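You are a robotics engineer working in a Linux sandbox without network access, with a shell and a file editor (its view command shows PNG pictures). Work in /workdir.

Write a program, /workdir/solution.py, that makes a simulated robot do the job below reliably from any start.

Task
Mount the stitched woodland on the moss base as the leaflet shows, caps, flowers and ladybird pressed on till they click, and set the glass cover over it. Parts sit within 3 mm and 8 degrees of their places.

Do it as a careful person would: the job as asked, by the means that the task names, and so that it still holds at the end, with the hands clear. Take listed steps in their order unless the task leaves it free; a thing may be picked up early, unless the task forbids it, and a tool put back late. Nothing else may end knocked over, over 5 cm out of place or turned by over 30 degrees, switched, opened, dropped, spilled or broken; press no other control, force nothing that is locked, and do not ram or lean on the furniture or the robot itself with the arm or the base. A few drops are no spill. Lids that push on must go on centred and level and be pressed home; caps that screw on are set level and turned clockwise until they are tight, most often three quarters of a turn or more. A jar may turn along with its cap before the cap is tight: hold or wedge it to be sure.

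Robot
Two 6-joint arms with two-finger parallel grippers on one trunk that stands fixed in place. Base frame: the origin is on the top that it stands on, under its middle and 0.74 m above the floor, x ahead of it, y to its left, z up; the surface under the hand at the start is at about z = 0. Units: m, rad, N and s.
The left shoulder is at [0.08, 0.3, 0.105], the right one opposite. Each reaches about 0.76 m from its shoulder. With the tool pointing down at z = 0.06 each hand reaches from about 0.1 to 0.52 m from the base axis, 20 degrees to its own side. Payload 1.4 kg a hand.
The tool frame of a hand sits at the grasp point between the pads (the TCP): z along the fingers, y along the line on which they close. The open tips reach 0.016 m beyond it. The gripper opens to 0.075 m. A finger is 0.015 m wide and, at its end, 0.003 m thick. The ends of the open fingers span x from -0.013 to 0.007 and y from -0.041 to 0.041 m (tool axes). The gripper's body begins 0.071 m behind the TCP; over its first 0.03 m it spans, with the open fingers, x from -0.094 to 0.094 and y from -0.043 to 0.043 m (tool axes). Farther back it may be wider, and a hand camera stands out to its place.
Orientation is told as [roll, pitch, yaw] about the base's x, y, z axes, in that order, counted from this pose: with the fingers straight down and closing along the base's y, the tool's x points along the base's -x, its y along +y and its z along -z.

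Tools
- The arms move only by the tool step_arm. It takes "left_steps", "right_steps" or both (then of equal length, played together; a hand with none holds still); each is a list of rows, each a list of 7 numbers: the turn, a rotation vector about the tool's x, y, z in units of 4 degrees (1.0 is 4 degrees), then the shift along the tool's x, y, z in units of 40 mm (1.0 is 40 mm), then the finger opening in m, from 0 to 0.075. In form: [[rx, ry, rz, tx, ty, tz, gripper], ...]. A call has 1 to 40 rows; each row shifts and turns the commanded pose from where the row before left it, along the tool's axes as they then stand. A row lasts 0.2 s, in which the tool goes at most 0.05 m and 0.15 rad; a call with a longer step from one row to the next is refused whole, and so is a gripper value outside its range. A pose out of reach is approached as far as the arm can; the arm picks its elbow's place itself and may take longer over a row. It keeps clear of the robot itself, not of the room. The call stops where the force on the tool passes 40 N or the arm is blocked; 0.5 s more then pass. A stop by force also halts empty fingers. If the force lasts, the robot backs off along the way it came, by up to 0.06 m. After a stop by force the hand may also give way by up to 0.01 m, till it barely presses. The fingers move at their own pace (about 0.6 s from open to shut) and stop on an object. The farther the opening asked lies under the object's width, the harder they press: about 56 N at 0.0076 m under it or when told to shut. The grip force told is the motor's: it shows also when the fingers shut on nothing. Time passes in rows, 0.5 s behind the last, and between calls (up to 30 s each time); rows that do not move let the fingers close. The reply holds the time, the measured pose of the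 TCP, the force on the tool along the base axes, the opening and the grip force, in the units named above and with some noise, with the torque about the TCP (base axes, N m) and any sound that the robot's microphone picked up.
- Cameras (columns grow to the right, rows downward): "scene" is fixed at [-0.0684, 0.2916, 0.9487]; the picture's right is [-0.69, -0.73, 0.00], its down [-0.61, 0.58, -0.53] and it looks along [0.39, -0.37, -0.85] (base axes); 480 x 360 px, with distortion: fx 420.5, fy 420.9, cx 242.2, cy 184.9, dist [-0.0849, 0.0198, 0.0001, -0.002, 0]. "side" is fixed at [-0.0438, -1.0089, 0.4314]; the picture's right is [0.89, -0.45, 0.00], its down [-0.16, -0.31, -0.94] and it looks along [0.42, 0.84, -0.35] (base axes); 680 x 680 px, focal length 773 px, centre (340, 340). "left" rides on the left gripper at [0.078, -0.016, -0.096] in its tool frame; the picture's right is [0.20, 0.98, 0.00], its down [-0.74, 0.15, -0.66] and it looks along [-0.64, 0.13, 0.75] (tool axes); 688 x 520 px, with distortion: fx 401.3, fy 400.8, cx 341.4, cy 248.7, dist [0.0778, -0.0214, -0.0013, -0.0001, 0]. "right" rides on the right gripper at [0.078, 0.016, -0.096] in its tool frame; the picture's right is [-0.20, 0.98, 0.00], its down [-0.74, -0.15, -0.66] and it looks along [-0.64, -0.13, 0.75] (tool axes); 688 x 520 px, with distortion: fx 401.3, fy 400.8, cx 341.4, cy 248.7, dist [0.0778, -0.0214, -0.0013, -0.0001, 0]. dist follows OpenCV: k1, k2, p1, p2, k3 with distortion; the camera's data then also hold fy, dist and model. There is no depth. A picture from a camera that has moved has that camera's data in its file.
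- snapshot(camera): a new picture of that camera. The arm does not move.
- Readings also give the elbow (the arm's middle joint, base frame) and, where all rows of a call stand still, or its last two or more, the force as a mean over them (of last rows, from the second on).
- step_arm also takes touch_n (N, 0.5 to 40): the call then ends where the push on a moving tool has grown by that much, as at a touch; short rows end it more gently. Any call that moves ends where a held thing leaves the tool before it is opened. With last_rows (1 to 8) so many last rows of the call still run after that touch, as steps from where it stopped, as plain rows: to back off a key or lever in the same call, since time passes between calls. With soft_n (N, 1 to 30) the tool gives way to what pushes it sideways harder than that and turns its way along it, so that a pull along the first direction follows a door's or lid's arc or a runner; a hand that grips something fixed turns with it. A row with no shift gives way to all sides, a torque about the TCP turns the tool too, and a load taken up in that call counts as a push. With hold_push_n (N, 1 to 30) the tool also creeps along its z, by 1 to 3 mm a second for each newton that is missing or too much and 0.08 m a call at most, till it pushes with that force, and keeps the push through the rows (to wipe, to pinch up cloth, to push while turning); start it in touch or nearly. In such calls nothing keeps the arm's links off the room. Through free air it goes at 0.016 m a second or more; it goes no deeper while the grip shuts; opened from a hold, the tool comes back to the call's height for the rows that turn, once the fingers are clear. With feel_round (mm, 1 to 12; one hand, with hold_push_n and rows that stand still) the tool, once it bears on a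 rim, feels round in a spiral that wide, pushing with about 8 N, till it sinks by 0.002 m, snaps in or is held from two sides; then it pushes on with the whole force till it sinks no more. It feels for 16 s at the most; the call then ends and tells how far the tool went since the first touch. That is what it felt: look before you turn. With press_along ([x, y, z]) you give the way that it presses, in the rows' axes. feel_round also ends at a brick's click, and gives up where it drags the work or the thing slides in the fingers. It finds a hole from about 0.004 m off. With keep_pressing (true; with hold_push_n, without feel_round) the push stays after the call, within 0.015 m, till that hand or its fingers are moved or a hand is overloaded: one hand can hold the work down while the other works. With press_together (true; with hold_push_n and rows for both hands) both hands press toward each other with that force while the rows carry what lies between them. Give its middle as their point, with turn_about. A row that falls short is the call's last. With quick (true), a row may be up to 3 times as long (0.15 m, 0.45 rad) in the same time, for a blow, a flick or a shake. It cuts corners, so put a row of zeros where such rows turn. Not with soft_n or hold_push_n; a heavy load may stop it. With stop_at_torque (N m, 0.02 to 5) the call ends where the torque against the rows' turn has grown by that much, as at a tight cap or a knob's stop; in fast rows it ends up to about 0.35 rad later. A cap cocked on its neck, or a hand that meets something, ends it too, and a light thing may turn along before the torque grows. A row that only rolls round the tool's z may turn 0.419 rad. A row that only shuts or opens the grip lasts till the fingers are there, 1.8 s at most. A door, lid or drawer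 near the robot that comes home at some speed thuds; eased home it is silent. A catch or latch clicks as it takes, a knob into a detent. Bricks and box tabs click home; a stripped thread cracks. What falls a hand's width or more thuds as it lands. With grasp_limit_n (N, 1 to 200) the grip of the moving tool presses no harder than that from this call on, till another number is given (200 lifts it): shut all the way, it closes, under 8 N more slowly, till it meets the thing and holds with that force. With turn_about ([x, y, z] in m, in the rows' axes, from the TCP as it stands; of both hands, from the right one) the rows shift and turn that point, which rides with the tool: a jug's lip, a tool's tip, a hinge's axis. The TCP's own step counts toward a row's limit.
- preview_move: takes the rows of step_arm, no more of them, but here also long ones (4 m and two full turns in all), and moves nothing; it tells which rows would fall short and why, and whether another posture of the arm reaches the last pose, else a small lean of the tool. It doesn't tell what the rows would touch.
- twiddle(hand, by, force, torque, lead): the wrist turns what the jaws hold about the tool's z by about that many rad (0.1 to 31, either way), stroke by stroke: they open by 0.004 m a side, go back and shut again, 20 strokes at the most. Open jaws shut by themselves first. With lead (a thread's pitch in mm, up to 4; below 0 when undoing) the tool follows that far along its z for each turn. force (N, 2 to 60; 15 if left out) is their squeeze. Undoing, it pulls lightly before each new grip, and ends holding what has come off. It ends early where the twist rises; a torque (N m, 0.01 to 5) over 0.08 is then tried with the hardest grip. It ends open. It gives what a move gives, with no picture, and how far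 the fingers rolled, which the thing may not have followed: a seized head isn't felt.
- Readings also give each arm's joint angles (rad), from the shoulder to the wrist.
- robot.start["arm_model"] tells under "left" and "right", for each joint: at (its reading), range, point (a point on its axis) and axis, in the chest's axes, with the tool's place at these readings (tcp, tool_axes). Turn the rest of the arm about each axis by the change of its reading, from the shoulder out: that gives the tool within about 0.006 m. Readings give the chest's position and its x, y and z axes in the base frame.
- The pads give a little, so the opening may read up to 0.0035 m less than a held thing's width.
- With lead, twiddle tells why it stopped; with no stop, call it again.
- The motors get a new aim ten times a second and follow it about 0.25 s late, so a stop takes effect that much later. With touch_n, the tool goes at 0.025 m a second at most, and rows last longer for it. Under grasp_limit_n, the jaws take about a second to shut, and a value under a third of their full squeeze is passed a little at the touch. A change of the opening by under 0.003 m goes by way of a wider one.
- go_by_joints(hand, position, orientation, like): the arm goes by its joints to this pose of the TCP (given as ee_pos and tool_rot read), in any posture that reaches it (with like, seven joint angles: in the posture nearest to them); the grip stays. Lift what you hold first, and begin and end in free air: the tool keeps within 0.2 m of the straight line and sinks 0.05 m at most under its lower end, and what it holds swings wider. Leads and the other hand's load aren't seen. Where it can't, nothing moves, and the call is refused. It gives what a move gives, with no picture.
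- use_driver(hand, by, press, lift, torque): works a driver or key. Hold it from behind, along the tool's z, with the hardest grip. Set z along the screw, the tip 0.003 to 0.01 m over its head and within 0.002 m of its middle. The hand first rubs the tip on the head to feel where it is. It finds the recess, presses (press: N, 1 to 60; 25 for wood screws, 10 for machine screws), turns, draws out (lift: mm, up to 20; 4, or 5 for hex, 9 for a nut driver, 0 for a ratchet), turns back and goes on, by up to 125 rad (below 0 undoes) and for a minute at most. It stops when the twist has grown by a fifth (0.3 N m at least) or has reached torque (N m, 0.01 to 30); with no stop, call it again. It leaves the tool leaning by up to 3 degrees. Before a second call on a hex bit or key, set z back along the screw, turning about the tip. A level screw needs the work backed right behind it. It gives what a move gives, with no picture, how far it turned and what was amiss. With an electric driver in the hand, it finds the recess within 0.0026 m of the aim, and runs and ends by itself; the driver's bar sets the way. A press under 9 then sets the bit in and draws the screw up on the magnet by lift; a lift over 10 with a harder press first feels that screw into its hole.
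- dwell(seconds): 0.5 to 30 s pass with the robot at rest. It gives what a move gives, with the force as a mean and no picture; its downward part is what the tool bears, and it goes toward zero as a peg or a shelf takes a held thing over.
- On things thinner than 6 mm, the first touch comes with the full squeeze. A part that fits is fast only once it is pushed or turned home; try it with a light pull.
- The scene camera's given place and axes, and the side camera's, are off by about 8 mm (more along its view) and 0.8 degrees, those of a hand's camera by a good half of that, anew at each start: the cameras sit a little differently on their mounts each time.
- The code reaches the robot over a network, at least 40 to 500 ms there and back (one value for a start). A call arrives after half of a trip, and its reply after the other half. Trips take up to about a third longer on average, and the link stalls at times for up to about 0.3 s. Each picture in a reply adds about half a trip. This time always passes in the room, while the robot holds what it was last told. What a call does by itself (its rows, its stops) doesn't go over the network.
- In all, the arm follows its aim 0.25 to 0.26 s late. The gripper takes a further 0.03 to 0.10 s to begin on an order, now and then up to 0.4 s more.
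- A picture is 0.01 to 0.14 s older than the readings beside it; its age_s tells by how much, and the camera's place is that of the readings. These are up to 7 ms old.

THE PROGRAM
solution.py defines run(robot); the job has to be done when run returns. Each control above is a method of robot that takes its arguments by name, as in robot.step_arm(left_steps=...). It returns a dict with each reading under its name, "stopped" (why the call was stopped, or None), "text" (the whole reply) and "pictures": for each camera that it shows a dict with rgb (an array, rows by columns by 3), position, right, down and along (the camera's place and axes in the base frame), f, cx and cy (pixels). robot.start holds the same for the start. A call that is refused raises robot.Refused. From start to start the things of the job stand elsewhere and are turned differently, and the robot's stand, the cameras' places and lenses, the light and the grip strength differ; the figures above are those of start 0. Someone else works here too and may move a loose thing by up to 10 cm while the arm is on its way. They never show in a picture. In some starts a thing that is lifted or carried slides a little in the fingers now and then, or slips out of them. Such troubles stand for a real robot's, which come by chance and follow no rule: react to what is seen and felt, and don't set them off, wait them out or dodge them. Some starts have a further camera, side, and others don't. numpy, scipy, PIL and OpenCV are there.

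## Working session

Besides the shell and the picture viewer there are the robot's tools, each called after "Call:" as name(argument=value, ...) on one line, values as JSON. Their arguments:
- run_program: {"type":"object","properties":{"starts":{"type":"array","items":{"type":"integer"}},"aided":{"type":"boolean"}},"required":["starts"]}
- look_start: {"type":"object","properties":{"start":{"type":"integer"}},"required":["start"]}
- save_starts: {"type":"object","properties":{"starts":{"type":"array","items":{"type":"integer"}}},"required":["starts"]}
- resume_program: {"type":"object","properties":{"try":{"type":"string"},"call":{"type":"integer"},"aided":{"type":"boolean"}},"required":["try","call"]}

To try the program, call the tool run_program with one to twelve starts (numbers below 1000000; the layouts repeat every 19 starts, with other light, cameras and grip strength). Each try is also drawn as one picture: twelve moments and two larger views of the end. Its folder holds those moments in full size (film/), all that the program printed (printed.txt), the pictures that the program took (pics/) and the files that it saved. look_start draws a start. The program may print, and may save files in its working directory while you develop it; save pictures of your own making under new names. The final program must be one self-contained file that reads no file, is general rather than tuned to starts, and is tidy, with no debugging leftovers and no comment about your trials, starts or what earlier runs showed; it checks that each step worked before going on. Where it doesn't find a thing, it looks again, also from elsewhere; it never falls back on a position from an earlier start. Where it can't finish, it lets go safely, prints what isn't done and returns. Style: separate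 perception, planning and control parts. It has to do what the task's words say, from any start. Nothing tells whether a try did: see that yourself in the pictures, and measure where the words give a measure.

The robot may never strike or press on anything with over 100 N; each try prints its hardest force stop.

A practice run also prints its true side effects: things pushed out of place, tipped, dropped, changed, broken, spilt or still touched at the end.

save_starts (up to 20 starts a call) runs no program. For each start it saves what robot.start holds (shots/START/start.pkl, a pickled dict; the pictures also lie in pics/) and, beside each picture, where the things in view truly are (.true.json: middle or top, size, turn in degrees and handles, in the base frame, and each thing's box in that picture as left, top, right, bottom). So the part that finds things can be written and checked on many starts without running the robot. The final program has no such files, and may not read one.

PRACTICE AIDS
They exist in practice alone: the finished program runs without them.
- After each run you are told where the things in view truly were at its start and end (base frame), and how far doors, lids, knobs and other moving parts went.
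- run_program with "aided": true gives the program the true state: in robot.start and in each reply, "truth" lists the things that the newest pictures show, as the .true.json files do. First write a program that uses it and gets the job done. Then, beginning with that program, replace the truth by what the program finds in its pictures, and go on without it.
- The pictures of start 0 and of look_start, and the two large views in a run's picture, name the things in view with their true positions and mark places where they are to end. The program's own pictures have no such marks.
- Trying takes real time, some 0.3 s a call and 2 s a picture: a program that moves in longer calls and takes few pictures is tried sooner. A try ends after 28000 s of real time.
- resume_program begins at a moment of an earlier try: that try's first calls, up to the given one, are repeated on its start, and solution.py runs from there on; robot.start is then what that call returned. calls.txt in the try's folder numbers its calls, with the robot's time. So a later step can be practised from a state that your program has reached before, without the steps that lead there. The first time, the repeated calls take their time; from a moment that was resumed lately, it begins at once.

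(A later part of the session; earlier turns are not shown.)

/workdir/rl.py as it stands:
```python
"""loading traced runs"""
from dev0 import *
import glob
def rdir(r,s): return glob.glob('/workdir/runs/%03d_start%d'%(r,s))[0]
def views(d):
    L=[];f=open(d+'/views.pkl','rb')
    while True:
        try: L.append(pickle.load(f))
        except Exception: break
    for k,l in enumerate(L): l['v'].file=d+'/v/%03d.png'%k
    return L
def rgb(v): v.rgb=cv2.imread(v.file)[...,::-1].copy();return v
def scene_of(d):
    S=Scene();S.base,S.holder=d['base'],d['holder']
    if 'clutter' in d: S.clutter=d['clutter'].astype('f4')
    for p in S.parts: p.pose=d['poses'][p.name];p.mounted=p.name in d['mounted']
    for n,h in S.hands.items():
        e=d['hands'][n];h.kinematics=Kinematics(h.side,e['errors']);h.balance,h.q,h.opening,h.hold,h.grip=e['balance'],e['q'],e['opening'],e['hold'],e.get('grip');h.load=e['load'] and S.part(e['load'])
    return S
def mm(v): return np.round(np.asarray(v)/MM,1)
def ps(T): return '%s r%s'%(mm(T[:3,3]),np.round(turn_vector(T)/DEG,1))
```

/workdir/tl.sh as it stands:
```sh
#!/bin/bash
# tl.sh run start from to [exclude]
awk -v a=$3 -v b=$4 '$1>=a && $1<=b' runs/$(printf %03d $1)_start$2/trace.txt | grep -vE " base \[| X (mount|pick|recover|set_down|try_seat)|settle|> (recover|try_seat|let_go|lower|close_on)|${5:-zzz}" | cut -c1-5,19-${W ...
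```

```bash
cd /workdir && W=170 ./tl.sh 29 87 636 732 "travel|look"; W=170 ./tl.sh 29 77 345 395 "travel|look"
```

```text
 636 seated True inner acorn 0.86 [0.3 -0. -0.6] r[0. 0.6 0. ] T [0.1 -1. -0. ] tilt 0
 636 seated True outer acorn 0.86 [0.2 -0.1 -0.3] r[0.1 0.6 -0. ] T [0.8 -0.1 -0. ] tilt 0
 636 seated True snail 0.80 [0.5 0. 1.2] r[-0.1 1.3 0.1] T [1.7 -0.9 1.1] tilt 0
 636 seated True short stalk 0.58 [0.1 0. 1. ] r[-0.1 0.2 0. ] T [0.9 -1.2 0.5] tilt 0
 636 seated True short fern 0.65 [1. 0. 2.1] r[-0.1 1.3 -0.3] T [1.3 0.5 1.5] tilt 0
 636 seated True short stem 0.76 [0.1 -0. 0.3] r[0. 0.3 0. ] T [-0.1 -0.7 0.5] tilt 0
 636 seated True tall stem 0.84 [0.2 0. 0.3] r[-0.1 0.1 0. ] T [0.7 -0.6 0.5] tilt 0
 636 seated True yellow cap 0.84 [0.1 -0. -0.5] r[-0.1 0.2 0. ] T [0.5 -1.2 0.2] tilt 0
 636 seated True white flower 0.71 [0.3 -0.2 -0.2] r[0.7 0.8 0. ] T [0.4 -1.2 0.5] tilt 1
 636 seated True brown cap 0.80 [0. 0.2 0.1] r[-0.4 -0.3 0. ] T [0.9 -0.2 -0. ] tilt 0
 636 seated True blue flower 0.76 [0.1 -0.3 -0.1] r[1.2 -0.3 0. ] 
 636 seated True red cap 0.62 [-0. 0.1 0.8] r[-0.3 -0. -0. ] T [0.6 0.4 0.5] tilt 0
 636 seated True ladybird 0.00 [0. -0. -0.] r[0. 0. 0.] 
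 638 seated True medium stalk 0.46 [0.8 -0.3 0.4] r[0.4 1.1 -0. ] T [0.3 -0.4 0.5] tilt 0
 638 seated True tall stalk 0.58 [0.3 -0.1 -0.3] r[0. 0.3 0. ] T [0.2 0.2 0.5] tilt 0
 638 seated True tall fern 0.58 [0.3 -0. 1.8] r[-0. 0.3 -0.1] T [-0.3 0.1 1.5] tilt 0
 638 = inspect True
 638 plan cover cost 2.3 left 27/165/-60 pick 
 638 > pick ('left', 'cover', '[438.1 -25.6 1.7] r[0.1 -0.1 -0.9]')
 640 confirm cover 0.77 [0.6 -1.3 -0.6] r[-0.1 0.4 0.1]
 644 glide miss [1. 1.9 0.1] F[-2.6 2.9 -1.1] w44.6 
 644 reach_round d [0. 0. 0.] 0.77
 646 = F[-1.5 1.9 -0.4] w27.2
 647 glide miss [-0.5 1.8 -4.9] F[-4.9 2.7 -10.3] w27.2 
 647 plan cover cost 3.3 left 27/166/-60 
 647 > set_cover 
 648 !! step_arm stopped in row 11 (left hand): the held thing left the tool; the commanded pose is now the measured one left joints allow a turn about the
 648 X set_cover Trouble stopped in row 11 (left hand): the held thing left the tool; the commanded pose is now the measured one
 648 PRINT Setback: stopped in row 11 (left hand): the held thing left the tool; the commanded pose is now the measured one.
 649 PRINT Setback: the cover has dropped out of the left hand.
 649 > seek ['cover']
 656 = [('cover', '[431.8 81.1 0.4] r[0.2 -0.3 -0.2]')]
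 656 seated False cover 0.88 [83. -306.2 -15.8] r[0. -0.5 -0. ] T tilt 0
 656 > inspect 16
 658 seated True outer acorn 0.61 [-0.1 -0.2 -0.1] r[0.4 -0.3 -0. ] T [0.8 -0.1 0. ] tilt 0
 658 seated True snail 0.65 [0.1 -0.1 1.7] r[0.2 0.3 -0.1] T [1.7 -0.9 1.1] tilt 0
 658 seated True medium stalk 0.77 [-0. -0.2 0.7] r[0.2 -0. -0. ] T [0.3 -0.4 0.5] tilt 0
 658 seated True tall fern 0.82 [0.1 0.5 2. ] r[-0.6 0.1 1.5] T [-0.3 0.1 1.5] tilt 0
 658 seated True short fern 0.68 [-0.4 0.3 1.1] r[-0.4 -0.6 0.8] T [1.3 0.5 1.5] tilt 0
 658 seated True short stem 0.78 [-0.2 -0. -0.3] r[0.1 -0.4 0. ] T [-0.1 -0.7 0.5] tilt 0
 658 seated True yellow cap 0.68 [0. -0.1 0.4] r[0.4 0.3 0. ] T [0.5 -1.2 0.2] tilt 0
 658 seated True white flower 0.81 [-0.1 0.1 0.4] r[-0.6 -0.1 0. ] T [0.4 -1.2 0.5] tilt 1
 658 seated True brown cap 0.84 [0.4 -0. 1.3] r[-0.1 1.7 0. ] T [0.9 -0.2 -0. ] tilt 0
 658 seated True blue flower 0.74 [-0.1 0.1 -0.5] r[-0.5 -0.5 0. ] 
 658 seated True red cap 0.75 [0.3 -0.4 0. ] r[1.4 0.8 -0. ] T [0.6 0.4 0.5] tilt 0
 658 seated True ladybird 0.54 [0.1 -0.2 0.4] r[0.3 0.1 0. ] 
 660 seated True inner acorn 0.67 [0.1 -0.1 0.6] r[0.2 0.3 -0. ] T [0.1 -1. -0. ] tilt 0
 660 seated True short stalk 0.63 [0. -0. 0.4] r[0.1 0.1 -0. ] T [0.9 -1.2 0.5] tilt 0
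 660 seated True tall stalk 0.71 [0.2 -0.1 0.5] r[0. 0.2 -0. ] T [0.2 0.2 0.5] tilt 0
 660 seated True tall stem 0.71 [0.1 -0.2 1.1] r[0.2 0.2 -0. ] T [0.7 -0.6 0.5] tilt 0
 660 = inspect True
 660 plan cover cost 2.4 left 27/164/-50 pick 
 660 > pick ('left', 'cover', '[431.8 81.1 0.4] r[0.2 -0.3 -0.2]')
 662 confirm cover 0.87 [0.5 0.7 -0. ] r[-0.1 0.2 -0.2]
 665 glide miss [-0.4 -0.2 0.1] F[-3.7 2. -1.2] w44.6 
 665 reach_round d [0. 0. 0.] 0.87
 666 = F[-3.4 2.6 -0.4] w27.3
 667 glide miss [-0.6 0.6 -3.6] F[-4.5 2.5 -10.4] w27.3 
 667 plan cover cost 2.9 left 27/164/-50 
 667 > set_cover 
 673 glance_at_base 
 673 measure_cover 0.73 hold [1.9 -1.6 3. ] r[0.1 0.8 -0.1] off [-3.5 -4.8 136.2] T [-0.9 -3.9 136.5] tilt 2
 674 glide miss [0.1 -1.1 -3.5] F[1.6 -0.7 -1.5] w27.3 off [-2.4 -1.2 131.6]
 675 glance_at_base 
 675 measure_cover 0.75 hold [1.4 -1.1 2.6] r[0.1 0.6 -0.1] off [-2.2 -0.5 132.2] T [-1. 0.2 132.5] tilt 1
 676 glide miss [-0.8 -0.8 -2.8] F[1.1 -0.4 -1. ] w27.3 off [-3.3 -0.6 77.2]
 677 glance_at_base 
 677 measure_cover 0.78 hold [1.1 -1.2 2.2] r[-0.1 0.6 0.1] off [-3.6 0.2 77.5] T [-1.9 0.5 78.5] tilt 1
 678 glide miss [-0.3 -1.2 -2.8] F[1.3 -0.8 -1.8] w27.3 off [-3.2 -0.7 27.2]
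 679 glance_at_base 
 679 X set_cover BaseMoved the moss base is not where it was
 679 PRINT Setback: the moss base is not where it was.
 681 glide miss [-2.2 -1.3 -2.9] F[-1.7 -0.6 -9.4] w27.3 off [-7.9 -1.7 142.2]
 683 > seek_base 
 685 > put_away left
 685 > set_down left
 688 glide miss [1.5 1.4 3.9] F[4.4 0.1 0.9] w27.3 
 689 relax 
 691 glide miss [0.3 -1.4 -1.3] F[0.7 -1.4 -3.6] w45.2 
 693 confirm cover 0.83 [0.6 0. 0.7] r[0. -0.1 -3.7]
 693 > inspect 16
 695 seated True inner acorn 0.83 [0.1 -0.1 -0.1] r[0.1 0.3 0. ] T [0.1 -1. -0. ] tilt 0
 695 seated True outer acorn 0.87 [0.1 -0.2 0.2] r[0.4 0.3 -0. ] T [0.8 -0.1 -0. ] tilt 0
 695 seated True snail 0.87 [0.7 -0.2 2.1] r[0.3 1.6 0.4] T [1.7 -0.9 1.1] tilt 0
 695 seated True short stalk 0.55 [0.1 0. 1.4] r[-0. 0.2 -0. ] T [0.9 -1.2 0.5] tilt 0
 695 seated True tall stalk 0.85 [0.4 -0.1 0.1] r[0. 0.4 -0. ] T [0.2 0.2 0.5] tilt 0
 695 seated False tall fern 0.58 [0.4 0.6 3.8] r[-0.6 0.4 -0. ] T [-0.3 0.1 1.5] tilt 0
 695 seated True short fern 0.64 [0.8 -0.1 2.3] r[0.1 1. -0.1] T [1.3 0.5 1.5] tilt 0
 695 seated True short stem 0.76 [-0. -0.1 -0.8] r[0.2 -0.1 0. ] T [-0.1 -0.7 0.5] tilt 0
 695 seated True tall stem 0.75 [0.1 -0.2 -0.2] r[0.2 0. 0. ] T [0.7 -0.6 0.5] tilt 0
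 695 seated True yellow cap 0.84 [0.2 -0. 0.2] r[-0.1 0.5 0. ] T [0.5 -1.2 0.2] tilt 0
 695 seated True white flower 0.81 [0. -0.2 -0.3] r[1. 0.1 0. ] T [0.4 -1.2 0.5] tilt 1
 695 seated True brown cap 0.80 [-0.1 0.1 0.3] r[-0.3 -0.4 0. ] T [0.9 -0.2 -0. ] tilt 0
 695 seated True blue flower 0.84 [0. -0.3 -0. ] r[0.9 -0.3 0. ] 
 695 seated True red cap 0.68 [0.2 0.1 1.3] r[-0.6 0.5 -0. ] T [0.6 0.4 0.5] tilt 0
 695 seated True ladybird 0.56 [-0.1 -0. -0.2] r[0. -0.1 0. ] 
 697 seated True medium stalk 0.81 [0.1 -0.1 0.2] r[0.2 0.2 -0. ] T [0.3 -0.4 0.5] tilt 0
 697 seated True tall fern 0.84 [0. -0.1 -0.2] r[0.2 0.1 0.1] T [-0.3 0.1 1.5] tilt 0
 697 = inspect True
 697 plan cover cost 2.7 left 27/165/-60 pick 
 697 > pick ('left', 'cover', '[342.6 126.2 0.8] r[0.1 -0.1 -65.8]')
 699 confirm cover 0.88 [-0.3 2.2 0.1] r[-0.1 0.1 -0.7]
 702 glide miss [-0.9 -0. 0.9] F[-1.1 -0.1 1.7] w45.2 
 702 reach_round d [0. 0. 0.] 0.88
 703 = F[-4.1 0.5 2.4] w27.3
 704 glide miss [-0.9 0.6 -3.6] F[-0.6 1.5 -9.1] w27.3 
 704 plan cover cost 3.3 left 27/166/-60 
 704 > set_cover 
 708 glance_at_base 
 708 measure_cover 0.86 hold [3.6 -1.1 2.9] r[-0.1 0.4 0.2] off [-6.1 -0.9 139.2] T [-5.1 0.2 138.5] tilt 1
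 709 glide miss [0. -0.1 -2.8] F[0.7 -2.1 -1.9] w27.2 off [-2.6 0.6 132.3]
 710 glance_at_base 
 710 measure_cover 0.76 hold [3.9 -1.9 2.2] r[-0. 0.2 0.1] off [-2.3 -0.7 132.6] T [-1. 0.2 131.5] tilt 1
 711 glide miss [-0. -1.2 -3.2] F[1.4 -0.7 -1.9] w27.2 off [-1.8 -0.8 76.8]
 712 glance_at_base 
 712 measure_cover 0.89 hold [3.8 -2.3 3. ] r[-0.1 0.1 0.3] off [-0.8 0.1 76.4] T [0.2 1. 76.5] tilt 0
 713 glide miss [0.4 -1.8 -2.4] F[1.3 -0.9 -2.6] w27.2 off [-1.2 -1. 27.6]
 714 glance_at_base 
 714 measure_cover 0.73 hold [3.4 -1.5 3.2] r[-0.3 0. 0.6] off [-1.8 1. 27.7] T [-1.7 1.4 27.5] tilt 0
 715 glide miss [-0.4 -1.8 -1.2] F[1. -2.9 -1.9] w27.2 off [-1.3 -1.5 20.9]
 716 glance_at_base 
 716 measure_cover 0.65 hold [3.5 -2.3 3.3] r[-0.4 0.1 0.6] off [-1.4 -2.1 20.5] T [-0.2 -1. 20.5] tilt 0
 722 dip 9.6 F[-1.5 -0.4 -4.8] w27.2 off [-1.3 0.3 12.7]
 723 glide miss [-0.4 -1.9 0.5] F[1.4 -2.2 3.1] w27.2 push off [-1.9 -1.3 0.5]
 724 relax off [-2.5 -1. 0.4]
 726 glide miss [0. 0. 1.4] F[0.9 3.1 -2.4] w45.2 
 726 seated True cover 0.65 [-0. 0. -0.] r[0. 0. 0.] T [-1.9 0.5 0.5] tilt 0
 730 glance_at_base 
 730 > check_seated 
 730 seated True cover 0.53 [-1.2 -0.2 -1.2] r[0. -0. 0.] T [-1.9 0.5 0.5] tilt 0
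 732 PRINT The woodland is mounted and covered.
 346 reach_round d [-0.6 2. 3. ] 0.77
 347 = F[0.6 -0.1 1. ] w18.9
 348 glide miss [-0.2 0.6 -0. ] F[-0.4 -0.6 -1.9] w18.9 
 349 measure_load 0.74/0.74 hold [4. -1.4 2.6] r[0.8 4.2 1. ] T [-44.5 -207.5 -31.5] tilt 94
 349 plan short fern cost 11.0 left 20/14/66 takers
 349 > hand_over left
 354 measure_load 0.37/0.74 hold [4. -1.4 2.6] r[0.8 4.2 1. ] T tilt 102
 355 glide miss [-0.6 -1.5 -0.4] F[-5.1 -1.1 -3.2] w21.5 
 359 glide miss [0.6 0.3 -0.2] F[2.8 1. 1.4] w22.9 
 359 X close_on Lost the right hand did not get hold of the short fern
 359 X hand_over Lost the right hand did not get hold of the short fern
 359 PRINT Setback: the right hand did not get hold of the short fern.
 360 plan short fern cost 11.0 left 20/14/66 takers
 360 > hand_over left
 365 measure_load 0.28/0.28 hold [6.8 -2. 6.7] r[3.2 0.5 -0.6] T tilt 123
 366 glide miss [-0.9 -1.2 0.4] F[0.4 -1.6 2.5] w20.7 
 370 glide miss [-0. 0.8 -1.7] F[-1.9 1.7 -3.9] w22.9 
 370 X close_on Lost the right hand did not get hold of the short fern
 370 X hand_over Lost the right hand did not get hold of the short fern
 370 PRINT Setback: the right hand did not get hold of the short fern.
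 371 plan short fern cost 11.1 left 20/13/70 takers
 371 > hand_over left
 376 measure_load 0.30/0.30 hold [6.2 -2.1 5.4] r[3.6 10.9 -0.3] T tilt 123
 376 X hand_over Trouble the short fern has swung round in the left hand
 376 PRINT Setback: the short fern has swung round in the left hand.
 377 > put_away left
 377 > set_down left
 380 !! step_arm stopped in row 10 (left hand): the held thing left the tool; the commanded pose is now the measured one left joints allow a turn about t
 380 X lower Trouble stopped in row 10 (left hand): the held thing left the tool; the commanded pose is now the measured one
 380 X put_away Trouble stopped in row 10 (left hand): the held thing left the tool; the commanded pose is now the measured one
 380 PRINT Setback: stopped in row 10 (left hand): the held thing left the tool; the commanded pose is now the measured one.
 381 PRINT Setback: the short fern has dropped out of the left hand.
 381 > seek ['short fern']
 388 = [('short fern', '[151.4 639.9 6.9] r[93.1 -16.8 -12.1]')]
 388 seated False short fern 0.81 [303.9 136.5 -56.9] r[-81.3 -58.1 56.5] T tilt 93
 388 plan short stem cost 1.9 left 13/37/-10 pick 
 388 > pick ('left', 'short stem', '[442.6 376.5 -0.2] r[-0. -0.5 25.6]')
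 391 confirm short stem 0.44 [1. -1.6 -0.8] r[-0.2 0. -0. ]
 392 glide miss [-1.2 2.5 0.1] F[0.4 -0.2 2. ] w31.1 
 392 reach_round d [0. 0. 0.] 0.44
 394 = F[0.5 0.4 2. ] w11.5
 395 glide miss [0.3 0.5 -1. ] F[-0.1 -0.6 -2.8] w11.5 
```

```bash
cd /workdir && cat cc.py | head -20; python3 cc.py 29 78 323 329; python3 cc.py 29 78 335 341; python3 cc.py 29 78 395 400;  python3 cc.py 29 77 354 360; python3 cc.py 29 88 346 352; cat mv.py
```

```text
"""cc.py run start from to: raw calls"""
from rl import *
r,s,a,b=map(int,sys.argv[1:5])
for n,k,A,R in pickle.load(open(rdir(r,s)+'/end.pkl','rb'))['calls']:
    if a<=n<=b:
        h=A.get('hand') or list(A)[0].split('_')[0];rows=A.get(h+'_steps',[[0]*7]);print(n,h[0],len(rows),'g%.0f'%(rows[-1][6]/MM),mm(R[h+'_ee_pos']),'F',R[h+'_contact_force'],'w%.1f'%(R[h+'_width']/MM),R.get('heard') or '',(R['stopped'] or '')[:0])
324 r 17 g22 [401.1 -75.  296.7] F [-3.2, -1.5, -3.3] w22.0  
325 r 4 g22 [401.2 -74.6 297.4] F [-1.9, -1.2, -2.5] w22.0  
326 r 1 g0 [400.6 -73.8 298.6] F [-1.8, -0.3, -0.3] w10.8  
327 r 1 g23 [401.2 -73.5 299.6] F [-0.5, -0.2, -0.7] w22.8  
328 r 14 g23 [ 369.2 -123.7  312.5] F [-0.6, 2.7, -3.0] w22.8  
329 l 4 g0 [387.7 -33.2 313.3] F [1.7, -1.2, 2.1] w12.9  
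336 r 17 g22 [385.2   7.9 243.1] F [-2.2, -2.3, -1.7] w21.7  
337 r 4 g22 [386.7   8.  246.5] F [-1.2, -0.8, -0.3] w21.7  
338 r 1 g0 [386.9   8.1 246.7] F [-1.2, -1.5, -0.1] w10.6  
339 r 1 g23 [387.7   8.1 246.9] F [-1.1, -1.4, -1.6] w22.7  
340 r 13 g23 [365.6 -49.  246.8] F [2.4, 1.5, 0.4] w22.7  
341 l 4 g0 [359.9  48.8 267.8] F [2.5, -0.8, 2.3] w12.7  
396 l 8 g21 [181.1 118.5 201. ] F [-1.7, -0.7, 2.4] w21.8  
397 l 1 g0 [181.1 118.3 200.1] F [-1.8, -0.1, 1.6] w10.5  
398 l 1 g22 [181.5 117.9 200.9] F [-1.2, -0.8, 2.0] w22.5  
399 l 7 g22 [170.8 127.9 214.7] F [1.7, 0.1, -2.6] w22.5  
400 r 4 g0 [221.   88.1 176. ] F [3.6, 0.9, 0.9] w18.6  
355 r 9 g21 [ 462.6 -168.   378.2] F [-5.1, -1.1, -3.2] w21.5  
356 r 4 g21 [ 463.3 -167.5  378.5] F [-2.4, -2.6, -2.0] w21.5  
357 r 1 g0 [ 463.2 -167.   378.7] F [-3.3, -1.1, 0.0] w10.7  
358 r 1 g23 [ 464.1 -167.8  379.2] F [-3.7, -2.4, -1.9] w22.9  
359 r 7 g23 [ 448.7 -180.7  375.3] F [2.8, 1.0, 1.4] w22.9  
360 l 4 g0 [ 488.3 -126.4  353.2] F [-1.0, 0.3, 1.6] w18.9  
346 r 4 g21 [250.4  32.  199.1] F [-1.4, -1.3, 1.8] w21.3  
347 r 4 g21 [250.4  32.  199.3] F [-0.8, -1.0, 1.2] w21.3  
348 r 4 g21 [250.4  32.  199.3] F [-0.1, -1.8, 0.2] w21.3  
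349 r 1 g0 [250.5  31.6 199.1] F [-1.2, -1.1, -0.3] w10.5  
350 r 1 g22 [250.5  32.1 198.9] F [-0.7, -2.2, 0.9] w22.5  
351 r 7 g22 [235.   29.1 209.7] F [2.1, -1.0, -3.1] w22.5  
352 l 4 g0 [258.7  38.3 204.2] F [-1.7, 1.2, -1.7] w19.0  
"""mv.py run s:k s:k ... : full small pictures from several starts; env SEG, N, C"""
from rl import *
from ov import PAL
E=os.environ.get;r=int(sys.argv[1]);T=[];N=int(E('N',300));Ls={}
for a in sys.argv[2:]:
    s,k=map(int,a.split(':'));d=rdir(r,s);L=Ls.setdefault(s,None) or views(d);Ls[s]=L;v=rgb(L[k]['v']);v.balance=pickle.load(open(d+'/cache.pkl','rb'))['hands'][v.hand]['balance'];ims=[]
    for im in [v.rgb]+([PAL[v.labels].repeat(2,0).repeat(2,1)] if E('SEG') else []):
        if E('H'): h=int(E('H'));im=im[max(175-h,0):max(175-h,0)+2*h,344-h:344+h]
        ims.append(cv2.resize(np.ascontiguousarray(im[...,::-1]),(N,N*im.shape[0]//im.shape[1]),interpolation=cv2.INTER_AREA))
    cv2.putText(ims[0],a+' '+v.hand[0],(3,14),0,.5,(0,255,255));T.append(np.vstack(ims))
C=int(E('C',5));T+=[T[0]*0]*(-len(T)%C if len(T)>C else 0)
cv2.imwrite('/workdir/v/a.png',np.vstack([np.hstack(T[i:i+C]) for i in range(0,len(T),C)]))
```

```bash
cd /workdir && N=6 C=3 python3 mv.py 29 78:101 78:103 78:105 78:119 77:111 88:105; grep -E "^ 32[0-9].*look|^ 33[0-9].*look|^ 34[0-9].*look|^ 39[0-9].*look" runs/029_start78/trace.txt
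```

```text
 322  659.2   100   look right #101
 323  659.2   100   look left #102
 334  688.9   102   look right #103
 335  688.9   102   look left #104
 346  721.9   103   look right #105
 347  721.9   103   look left #106
 390  803.4   110   look right #118
 394  819.2   112   look left #119
 395  819.2   112   look right #120
```

```bash
cd /workdir && N=420 C=3 python3 mv.py 29 78:101 78:102 78:119 78:120 77:111 77:112; cat src/30_kit.py
```

```text
# =============================================================================================
# Models: the kit
# =============================================================================================

# The base's frame lies on the moss, x to the right and y to the back as seen from its name plate.
BASE_HEIGHT, PLINTH_HEIGHT, HOLDER_HEIGHT = 0.034, 0.018, 0.018
BASE_RADIUS, MOSS_RADIUS, COVER_RADIUS = 0.106, 0.089, 0.090
SOCKETS = MM * np.array([[-47.9, 7.8, 0], [-53.4, -41.9, 0], [2.5, 32.1, 0], [-20.8, -20.7, 0],
                         [19.9, -19.3, 0], [61.4, -2.1, 0], [44.0, -52.9, 0], [-42.8, 51.5, 0],
                         [46.6, 44.5, 0], [-8.0, -59.3, 0]])
FIRST_SLOT = 7
HOLDER_SIZE = np.array([0.226, 0.270])
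PEG_LENGTH = 12 * MM

MATERIALS = ("other", "table", "holder", "base", "robot", "knob", "brass", "wood", "stalk", "stem",
             "collar", "dark frond", "light frond", "nut", "husk", "shell", "snail", "red", "brown",
             "yellow", "ladybird", "calyx", "white", "blue")
MATERIAL = {name: index for index, name in enumerate(MATERIALS)}
OTHER, TABLE, HOLDER, BASE, ROBOT = range(5)


def lathe(material, *profile):
    """A convex, round piece from (radius, z) pairs in mm."""
    angles = np.arange(24) * np.pi / 12
    return MATERIAL[material], MM * np.array([[r * np.cos(a), r * np.sin(a), z]
                                              for r, z in profile for a in angles])


def slab(material, *corners):
    """A convex piece from (x, y, z) corners in mm, mirrored in y."""
    return MATERIAL[material], MM * np.array([[x, s * y, z] for x, y, z in corners for s in (1, -1)])


def block(material, *corners):
    """A convex piece from (x, y, z) corners in mm, mirrored in x and y."""
    return slab(material, *[(s * x, y, z) for x, y, z in corners for s in (1, -1)])


def dome(material, radius, wall, height):
    return lathe(material, (radius, 0), *[(radius * np.cos(a), wall + (height - wall) * np.sin(a))
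                                          for a in np.linspace(0, np.pi / 2, 7)])


@dataclass(eq=False)
class Shape:
    """A stack of convex pieces (material, corners); its frame is at its foot, with z up."""
    kind: str
    pieces: list

    @cached_property
    def corners(self):
        return np.vstack([corners for _, corners in self.pieces])

    @cached_property
    def height(self):
        return self.corners[:, 2].max()

    @property
    def middle(self):
        return Z * self.height / 2

    @property
    def has_peg(self):
        return self.pieces[0][0] == MATERIAL["wood"]

    @property
    def is_round(self):
        return self.kind not in ("fern", "snail")

    @property
    def snaps_on(self):
        return self.kind in ("cap", "flower", "ladybird")

    @property
    def entry(self):
        """How far above its seat the shape begins to engage."""
        return PEG_LENGTH if self.has_peg else MM * {"ladybird": 4, "cover": 16}.get(self.kind, 7)

    @property
    def lift(self):
        """The step up from its seat to where the shape is clear."""
        return Z * (0.145 if self.kind == "cover" else 0.026 if self.has_peg else 0.018)

    @property
    def roughness(self):
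        """How far the true outline strays from the modelled one."""
        return MM * {"fern": 3, "knob": 3, "flower": 2, "snail": 2}.get(self.kind, 1.3)

    @property
    def weight(self):
        """In N, as far as the arms feel it."""
        return 4.2 if self.kind == "cover" else 0.0

    @cached_property
    def without_foot(self):
        """What shows of the shape when its peg is in a socket or its rim is round the moss."""
        if self.kind == "cover":
            return Shape("knob", self.pieces[1:])
        return Shape(self.kind, self.pieces[self.has_peg:])

    def grounded(self, turns):
        return shift(-Z * apply(turns, self.corners)[..., 2:].min(1)) @ turns

    @cached_property
    def rests(self):
        """The ways in which the shape can rest on level ground, the upright one first."""
        tilts = {"fern": [0, 93], "snail": [0, 90, -90], "acorn": [0, 92], "stalk": [0, 93],
                 "stem": [0, 90], "cover": [0], "flower": [0, 66, 170]}.get(self.kind, [0, 90, 180])
        return self.grounded(turn_x(np.array(tilts) * DEG))

    @cached_property
    def leanings(self):
        """Further ways in which it can rest when something props it up."""
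        tilts = [18, 42, 68, 115] if self.has_peg else [25, 120, 150]
        spins = {"fern": [0, 90], "snail": [0, 180]}.get(self.kind, [0])
        pairs = list(itertools.product(tilts, spins))
        if not self.is_round:
            pairs += [(92, spin) for spin in (-90, -45, 45, 90)]
        tilts, spins = np.transpose(pairs) * DEG
        return self.grounded(turn_x(tilts) @ turn_z(spins))

    def spins(self, loose=False):
        """The turns about its own axis that leave the shape as it is.

        With loose, also those that closing fingers undo.
        """
        if self.is_round:
            return turn_z(np.arange(24) * np.pi / 12)
        slack = np.array([0, -7, 7, -14, 14] if loose else [0]) * DEG
        return turn_z(np.r_[slack, slack + np.pi] if self.kind == "fern" else slack)

    def nearest_alike(self, seat, pose):
        """Of the poses in which the shape looks as it does at the seat, the nearest to the pose."""
        if self.is_round:
            upright = turn_onto(pose[:3, 2], seat[:3, 2]) @ pose
            return seat @ turn_z(heading(inverse(seat) @ upright))
        return max(seat @ self.spins(), key=lambda alike: alike[:3, 0] @ pose[:3, 0])

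    @cached_property
    def hulls(self):
        return [ConvexHull(corners) for _, corners in self.pieces]

    @cached_property
    def skin(self):
        """Points all over the surface."""
        faces = np.vstack([hull.points[hull.simplices] for hull in self.hulls])
        return np.linspace(faces, np.roll(faces, 1, 1), 12).reshape(-1, 3)

    def gaps(self, balls):
        """How far at least each ball, given in the shape's frame, is from the shape."""
        return np.min([(balls[:, :3] @ hull.equations[:, :3].T + hull.equations[:, 3]).max(1)
                       for hull in self.hulls], 0) - balls[:, 3]

    @cached_property
    def balls(self):
        """A few balls that together fill the shape and stand out from it only a little."""
        balls = []
        for (_, corners), hull in zip(self.pieces, self.hulls):
            pitch = max(1.5 * MM, (hull.volume / 900) ** (1 / 3))
            axes = [np.linspace(low, high, 2 * int((high - low) / pitch / 2) + 3)
                    for low, high in zip(corners.min(0), corners.max(0))]
            points = np.vstack([np.stack(np.meshgrid(*axes), -1).reshape(-1, 3), corners])
            depth = -(points @ hull.equations[:, :3].T + hull.equations[:, 3]).max(1)
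            points, radii = points[depth > -1e-6], depth[depth > -1e-6] + 0.6 * pitch
            covers = cdist(points, points) < radii[:, None] + 0.6 * pitch
            while covers.size:
                best = covers.sum(1).argmax()
                balls.append([*points[best], radii[best]])
                covers = covers[:, ~covers[best]]
        return np.array(balls)


ROUND_PEG = lathe("wood", (3, 0), (4, 1), (4, 12))
FLAT_PEG = block("wood", (6.2, 1.8, 0), (7, 2.5, 0.8), (7, 2.5, 12))


def stud(height):
    return lathe("wood", (3, height - 7), (3, height - 1), (2.1, height))


def stalk_shape(height):
    return Shape("stalk", [ROUND_PEG, lathe("stalk", (8.3, 12), (8.5, 14), (8.2, 17), (6.7, 25)),
                           lathe("stalk", (6.7, 25), (6.5, height - 7)), stud(height)])


def stem_shape(height):
    return Shape("stem", [ROUND_PEG, lathe("stem", (7, 12), (7, 15), (4.9, 18)),
                          lathe("stem", (4.9, 18), (4.9, height - 11)),
                          lathe("stem", (4.9, height - 11), (6.6, height - 8.7), (6.6, height - 7)),
                          stud(height)])


def fern_shape(frond, height):
    return Shape("fern", [
        FLAT_PEG,
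        block("collar", (8.2, 4.2, 12), (10, 4.4, 13.7), (8.4, 6, 13.7), (10, 4.4, 22.6),
              (8.4, 6, 22.6), (8.2, 4.2, 24.3)),
        block(frond, (2.5, 2, 24.3), (12, 0.5, 28.5), (8, 2.5, 31), (14.4, 0.5, 35),
              (2.5, 2.3, height - 6), (1, 1, height))])


def acorn_shape():
    return Shape("acorn", [ROUND_PEG, lathe("husk", (6.0, 12), (9.5, 17), (9.5, 24)),
                           lathe("nut", (8.2, 24), (8.2, 32), (6.1, 38.8), (1.2, 42))])


def snail_shape():
    return Shape("snail", [
        FLAT_PEG,
        slab("snail", (-20, 0.5, 14), (-14, 2, 12), (-13, 4.5, 14.7), (-10, 2, 18), (0, 4, 12),
             (0, 7, 15.3), (4, 3, 19), (14, 3, 12), (14, 5.6, 15.3), (15, 2.5, 18), (20, 1.5, 15.3)),
        slab("shell", (-11.7, 3.5, 26), (-10.8, 3.5, 30), (-8, 3.5, 33.7), (-3.5, 3.3, 35.8),
             (2, 3.3, 34.8), (5.8, 3.3, 31.3), (7.3, 3.3, 27.5), (-1, 3.3, 20), (-4.5, 3.5, 19),
             (-8.5, 3.5, 19.8), (-11, 3.5, 22.3), (-7, 6.7, 23), (-7, 6.7, 29), (0, 6.7, 31),
             (3, 6.7, 27))])


def cap_shape(colour, radius, height, *more):
    return Shape("cap", [dome(colour, radius, 8, height), *more])


def flower_shape(colour):
    return Shape("flower", [lathe("calyx", (8.7, 0), (12, 10.5)),
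                            lathe(colour, (12, 10.5), (14.3, 12.5), (11, 14.5), (3.5, 17))])


def ladybird_shape():
    return Shape("ladybird", [lathe("ladybird", (9, 0), (9, 7.5), (7.6, 10.3), (4.5, 12.6),
                                    (0, 13.3))])


def cover_shape():
    return Shape("cover", [dome("other", 95, 90, 148),
                           lathe("knob", (9, 156), (13.5, 160), (13.5, 177), (8, 181))])


@dataclass(eq=False)
class Part:
    name: str
    shape: Shape
    seat: object = None              # a socket's index, or the name of the part it is pressed on
    pose: np.ndarray = None
    mounted: bool = False
    clicked: bool = False
    mishaps: tuple = ()              # the poses of both tools at each time that it gave trouble

    @property
    def failures(self):
        return len(self.mishaps)

    @property
    def middle(self):
        return apply(self.pose, self.shape.middle)


def make_kit():
    """The parts in the order of the leaflet."""
    return [Part("inner acorn", acorn_shape(), 3), Part("outer acorn", acorn_shape(), 6),
            Part("snail", snail_shape(), 9),
            Part("short stalk", stalk_shape(45), 4), Part("medium stalk", stalk_shape(65), 0),
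            Part("tall stalk", stalk_shape(87), 2),
            Part("tall fern", fern_shape("dark frond", 99), 7),
            Part("short fern", fern_shape("light frond", 81), 8),
            Part("short stem", stem_shape(53), 1), Part("tall stem", stem_shape(79), 5),
            Part("yellow cap", cap_shape("yellow", 17, 17.5), "short stalk"),
            Part("white flower", flower_shape("white"), "short stem"),
            Part("brown cap", cap_shape("brown", 21, 20), "medium stalk"),
            Part("blue flower", flower_shape("blue"), "tall stem"),
            Part("red cap", cap_shape("red", 26, 23, lathe("brass", (2.2, 23), (2.2, 26.2), (1.4, 27))),
                 "tall stalk"),
            Part("ladybird", ladybird_shape(), "red cap"),
            Part("cover", cover_shape())]
```

View /workdir/v/a.png

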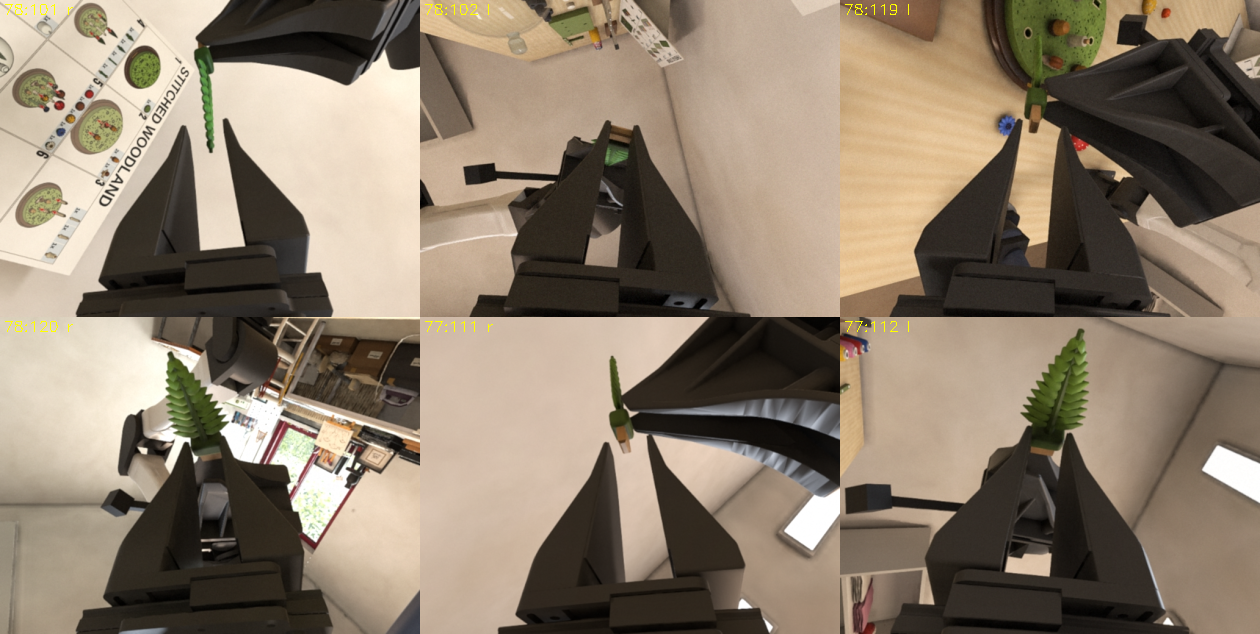

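```bash
cd /workdir && W=150 ./tl.sh 29 85 415 660 "travel|look|relax|dip|glide|glance" | cut -c1-150
```

```text
 416 measure_load 0.78/0.78 hold [1. 0.3 1.8] r[-0.5 4.1 -0.3] T tilt 91
 416 plan short fern cost 5.9 left 20/14/86 takers
 416 > hand_over left
 422 measure_load 0.45/0.78 hold [1. 0.3 1.8] r[-0.5 4.1 -0.3] T tilt 106
 424 = F[-3.6 -2.4 -0.7] w4.6
 429 measure_load 0.23/0.23 hold [3.5 0.1 0.5] r[-0.1 -0.4 -0.1] T tilt 107
 429 plan short fern cost 1.1 right 5/48/10 
 429 > mount ('right', 'short fern')
 431 > touch_down 
 432 measure_load 0.07/0.23 hold [3.5 0.1 0.5] r[-0.1 -0.4 -0.1] off [-0.7 0.4 26.2] T [-1.3 -0.2 21.5] tilt 1
 434 measure_load 0.26/0.26 hold [2.4 0. 0.6] r[2. -1.7 0.1] off [1. 2.1 18. ] T [-1.7 3.8 13.5] tilt 1
 440 correct_by_touch hold [0.1 -0.4 5. ] r[2. -1.7 0.1] off [1.3 5.4 12. ]
 442 measure_load 0.07/0.26 hold [0.1 -0.4 5. ] r[2. -1.7 0.1] off [1.1 6.8 17.2] T [-2.3 8.8 17.5] tilt 0
 449 correct_by_touch hold [0. -0.4 5.1] r[2. -1.7 0.1] off [-0.4 3.3 12. ]
 451 measure_load 0.18/0.26 hold [0. -0.4 5.1] r[2. -1.7 0.1] off [-0.7 4.7 17.5] T [-3.1 7.7 17.5] tilt 2
 453 measure_load 0.34/0.34 hold [-6.4 -2.8 12.5] r[5. -13. 1.8] off [15.3 -5.6 6.5] T [-2.3 -0.3 14.5] tilt 2
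 453 PRINT Setback: the short fern has turned against its seat.
 456 is_stuck False
 457 plan short fern cost 2.5 right 5/62/23 
 457 > mount ('right', 'short fern')
 458 > touch_down 
 459 measure_load 0.33/0.33 hold [-7.3 -2.6 12.3] r[4.6 -15.1 1.8] off [2. -1.3 25.2] T [-8.3 0. 35.5] tilt 13
 461 measure_load 0.15/0.33 hold [-7.3 -2.6 12.3] r[4.6 -15.1 1.8] off [-0.5 4.1 18.3] T [-9. 6. 29.5] tilt 15
 465 correct_by_touch hold [-2. -1.5 3.8] r[4.6 -15.1 1.8] off [-1.4 2.2 11.5]
 467 measure_load 0.17/0.33 hold [-2. -1.5 3.8] r[4.6 -15.1 1.8] off [-1.6 3.6 16.8] T [-9.1 7. 17.5] tilt 14
 473 correct_by_touch hold [-1.9 -1.5 3.7] r[4.6 -15.1 1.8] off [-0.7 4.8 12. ]
 475 measure_load 0.38/0.38 hold [1.8 -1.3 3.8] r[4.9 -11.6 1.7] off [-7.3 6.3 19.4] T [-8.4 10.1 18.5] tilt 14
 477 measure_load 0.40/0.40 hold [6.7 0.1 3.6] r[4. -5.1 1.4] off [-9.6 1.3 18.1] T [-2.5 1.7 14.5] tilt 12
 479 measure_load 0.36/0.36 hold [-3.6 -3.3 14.9] r[6.3 -47.1 6.6] off [40.8 -5.6 13.9] T [4.6 1.5 12.5] tilt 6
 479 PRINT Setback: the short fern has turned against its seat.
 480 plan short fern cost 2.3 right 5/60/57 
 480 > mount ('right', 'short fern')
 481 > touch_down 
 482 measure_load 0.06/0.36 hold [-3.6 -3.3 14.9] r[6.3 -47.1 6.6] off [-3. 0.4 25.2] T [-4.5 1.5 39.5] tilt 47
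 484 measure_load 0.13/0.36 hold [-3.6 -3.3 14.9] r[6.3 -47.1 6.6] off [0.1 4.3 18.3] T [-0.9 5.9 32.5] tilt 47
 490 correct_by_touch hold [3.1 -1.9 6.7] r[6.3 -47.1 6.6] off [2.9 1.4 10.8]
 492 measure_load 0.01/0.36 hold [3.1 -1.9 6.7] r[6.3 -47.1 6.6] off [3.2 3. 16. ] T [-1. 6.9 19.5] tilt 47
 494 measure_load 0.19/0.36 hold [3.1 -1.9 6.7] r[6.3 -47.1 6.6] off [1.2 4.7 17.9] T [-3.1 7.7 21.5] tilt 47
 501 correct_by_touch hold [9.7 -0.6 -1.5] r[6.3 -47.1 6.6] off [2.6 0.9 10.9]
 503 measure_load 0.19/0.36 hold [9.7 -0.6 -1.5] r[6.3 -47.1 6.6] off [2.8 2.3 15.5] T [-4. 6.6 9.5] tilt 48
 505 measure_load 0.16/0.36 hold [9.7 -0.6 -1.5] r[6.3 -47.1 6.6] off [1.6 6.8 18. ] T [-5.4 9.4 11.5] tilt 47
 513 correct_by_touch hold [12.4 -0. -4.8] r[6.3 -47.1 6.6] off [-2.4 2.6 12. ]
 515 measure_load 0.20/0.36 hold [12.4 -0. -4.8] r[6.3 -47.1 6.6] off [-2.1 4.2 17.2] T [-9.3 9. 7.5] tilt 51
 517 measure_load 0.13/0.36 hold [12.4 -0. -4.8] r[6.3 -47.1 6.6] off [1. 0.2 16.7] T [-7.6 2.1 6.5] tilt 47
 520 press 13 F[0.9 -1.8 12.6] w4.2 off [-3.3 -1.6 8. ] 
 524 is_stuck False
 524 = False
 525 measure_load 0.19/0.36 hold [12.4 -0. -4.8] r[6.3 -47.1 6.6] off [-4.6 -0.3 17.5] T [-11.6 2.7 7.5] tilt 51
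 527 measure_load 0.21/0.36 hold [12.4 -0. -4.8] r[6.3 -47.1 6.6] off [1.1 2.2 16.3] T [-7.8 4.1 5.5] tilt 47
 532 press 13 F[1.7 -0.4 12.7] w4.2 off [-2.8 -0.5 8.4] 
 536 is_stuck False
 536 = False
 537 measure_load 0.20/0.36 hold [12.4 -0. -4.8] r[6.3 -47.1 6.6] off [-4.1 0.3 17. ] T [-10.8 3.8 7.5] tilt 51
 539 measure_load 0.18/0.36 hold [12.4 -0. -4.8] r[6.3 -47.1 6.6] off [1.3 1.3 15.3] T [-7.7 3.1 4.5] tilt 47
 544 press 13 F[0.2 0. 10.8] w4.2 off [-1.3 -0.9 9.3] 
 548 is_stuck False
 548 = False
 549 measure_load 0.07/0.36 hold [12.4 -0. -4.8] r[6.3 -47.1 6.6] off [-1.1 0.2 16.7] T [-8.7 3. 6.5] tilt 50
 551 measure_load 0.04/0.36 hold [12.4 -0. -4.8] r[6.3 -47.1 6.6] off [-1.4 -0.5 16.1] T [-10.5 1.8 5.5] tilt 48
 554 press 13 F[-0.1 0.2 10.6] w4.2 off [-4.2 -0.5 8.6] 
 558 is_stuck False
 558 = False
 559 measure_load 0.12/0.36 hold [12.4 -0. -4.8] r[6.3 -47.1 6.6] off [-5.7 0.3 16.3] T [-12.7 3.6 6.5] tilt 51
 561 measure_load 0.19/0.36 hold [12.4 -0. -4.8] r[6.3 -47.1 6.6] off [3.4 2.5 16. ] T [-5.8 4.4 5.5] tilt 48
 565 press 13 F[-0.9 -1.9 13.2] w4.2 off [0.9 -0.3 8.1] 
 569 is_stuck False
 569 = False
 570 measure_load 0.14/0.36 hold [12.4 -0. -4.8] r[6.3 -47.1 6.6] off [1.5 1.3 16.9] T [-5.8 4.4 7.5] tilt 51
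 572 measure_load 0.02/0.36 hold [12.4 -0. -4.8] r[6.3 -47.1 6.6] off [-3.3 -0.1 16. ] T [-12.6 2.6 5.5] tilt 48
 576 press 13 F[-0.7 0.8 13.2] w4.2 off [-6.1 -1.1 8.6] 
 580 is_stuck False
 580 = False
 581 measure_load 0.23/0.36 hold [12.4 -0. -4.8] r[6.3 -47.1 6.6] off [-7.8 -0.4 17.1] T [-14.6 2.4 7.5] tilt 51
 583 measure_load 0.21/0.36 hold [12.4 -0. -4.8] r[6.3 -47.1 6.6] off [-0.1 3.7 16.6] T [-9. 6. 6.5] tilt 48
 590 press 13 F[0.4 -0.1 12.9] w4.2 off [-3. 1.7 8.6] 
 594 is_stuck False
 594 = False
 595 measure_load 0.26/0.36 hold [12.4 -0. -4.8] r[6.3 -47.1 6.6] off [-2.4 3.6 18. ] T [-10. 5.9 8.5] tilt 50
 597 measure_load 0.13/0.36 hold [12.4 -0. -4.8] r[6.3 -47.1 6.6] off [0.6 0.1 15.7] T [-8.5 2. 5.5] tilt 48
 604 press 13 F[1. 0.2 12.2] w4.2 off [-2.5 -3. 7.9] 
 608 is_stuck False
 608 = False
 609 PRINT Setback: the short fern did not go home.
 611 > put_away right
 611 > set_down right
 611 > set_down right
 611 > set_down right
 611 > set_down right
 611 > set_down right
 611 > set_down right
 611 > set_down right
 611 > set_down right
 611 > set_down right
 611 > set_down right
 611 > set_down right
 611 > set_down right
 611 > set_down right
 611 > set_down right
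 611 > set_down right
 611 > set_down right
 611 > set_down right
 611 > set_down right
 611 > set_down right
 611 > set_down right
 611 > set_down right
 611 > set_down right
 611 > set_down right
 611 > set_down right
 611 > set_down right
 611 > set_down right
 611 > set_down right
 611 > set_down right
 611 > set_down right
 611 > set_down right
 618 confirm short fern 0.15 [0. 0. -0.] r[0. 0. 0.]
 618 X lower Lost the short fern is not where it was
 618 X put_away Lost the short fern is not where it was
 618 PRINT Setback: the short fern is not where it was.
 618 > seek ['short fern']
 624 = [('short fern', '[528.4 -625.2 1.6] r[33.5 -111.7 -108.7]')]
 624 seated False short fern 0.74 [363.5 223.7 -58.1] r[86.4 -39.6 -40.3] T tilt 93
 624 plan short stem cost 1.8 right 13/37/0 pick 
 624 > pick ('right', 'short stem', '[138.9 -166.3 -0.9] r[-0.2 0.2 -11.4]')
 627 confirm short stem 0.38 [1.5 -0. -0.5] r[0.3 -0. 0.2]
 628 reach_round d [0. 0. 0.] 0.38
 629 = F[0.9 0.2 3. ] w11.4
 631 measure_load 0.87/0.87 hold [-1.1 -0.3 0.3] r[1.7 -1.1 0.1] T [91.4 -108.8 2.5] tilt 1
 631 plan short stem cost 0.5 right 13/37/1 
 631 > mount ('right', 'short stem')
 633 > touch_down 
 634 measure_load 0.77/0.77 hold [-1.2 -0.3 0.3] r[1.7 -1. 0.1] off [2. 1.5 25.5] T [2.6 1. 26.5] tilt 0
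 636 measure_load 0.79/0.79 hold [-1.2 -0.3 0.3] r[2. -1.3 0.1] off [4.2 -4.2 18.7] T [4.3 -4.9 19.5] tilt 1
 642 correct_by_touch hold [-0.9 -0.2 -0.1] r[2. -1.3 0.1] off [3.2 -3.5 12. ]
 644 measure_load 0.77/0.77 hold [-0.8 -0.3 -0.1] r[1.9 -1.6 0.1] off [1.9 -3. 17.6] T [2.1 -3.1 17.5] tilt 1
 650 press 13 F[-0.5 0.6 12.8] w11.4 off [-2.3 -1.6 -1. ] 
 653 press 23 F[-0.8 -0.5 23.6] w11.4 off [-1.3 -1.1 -2.1] 
 653 = True
 656 seated True short stem 0.76 [-0. 0. -0.] r[0. 0. 0.] T [-0.2 -0.3 0.5] tilt 0
 657 > check_seated 
 657 seated True short stem 0.82 [-0.4 0. 1.2] r[-0. -0.4 -0. ] T [-0.2 -0.3 0.5] tilt 0
 657 plan tall stem cost 2.7 right 13/63/-30 pick 
 657 > pick ('right', 'tall stem', '[417.8 114. 6.3] r[0.2 0. -0.5]')
 659 confirm tall stem 0.81 [0.3 -1.2 -2.4] r[-0.1 -0.1 0.1]
 660 reach_round d [0. 0. 0.] 0.81
```

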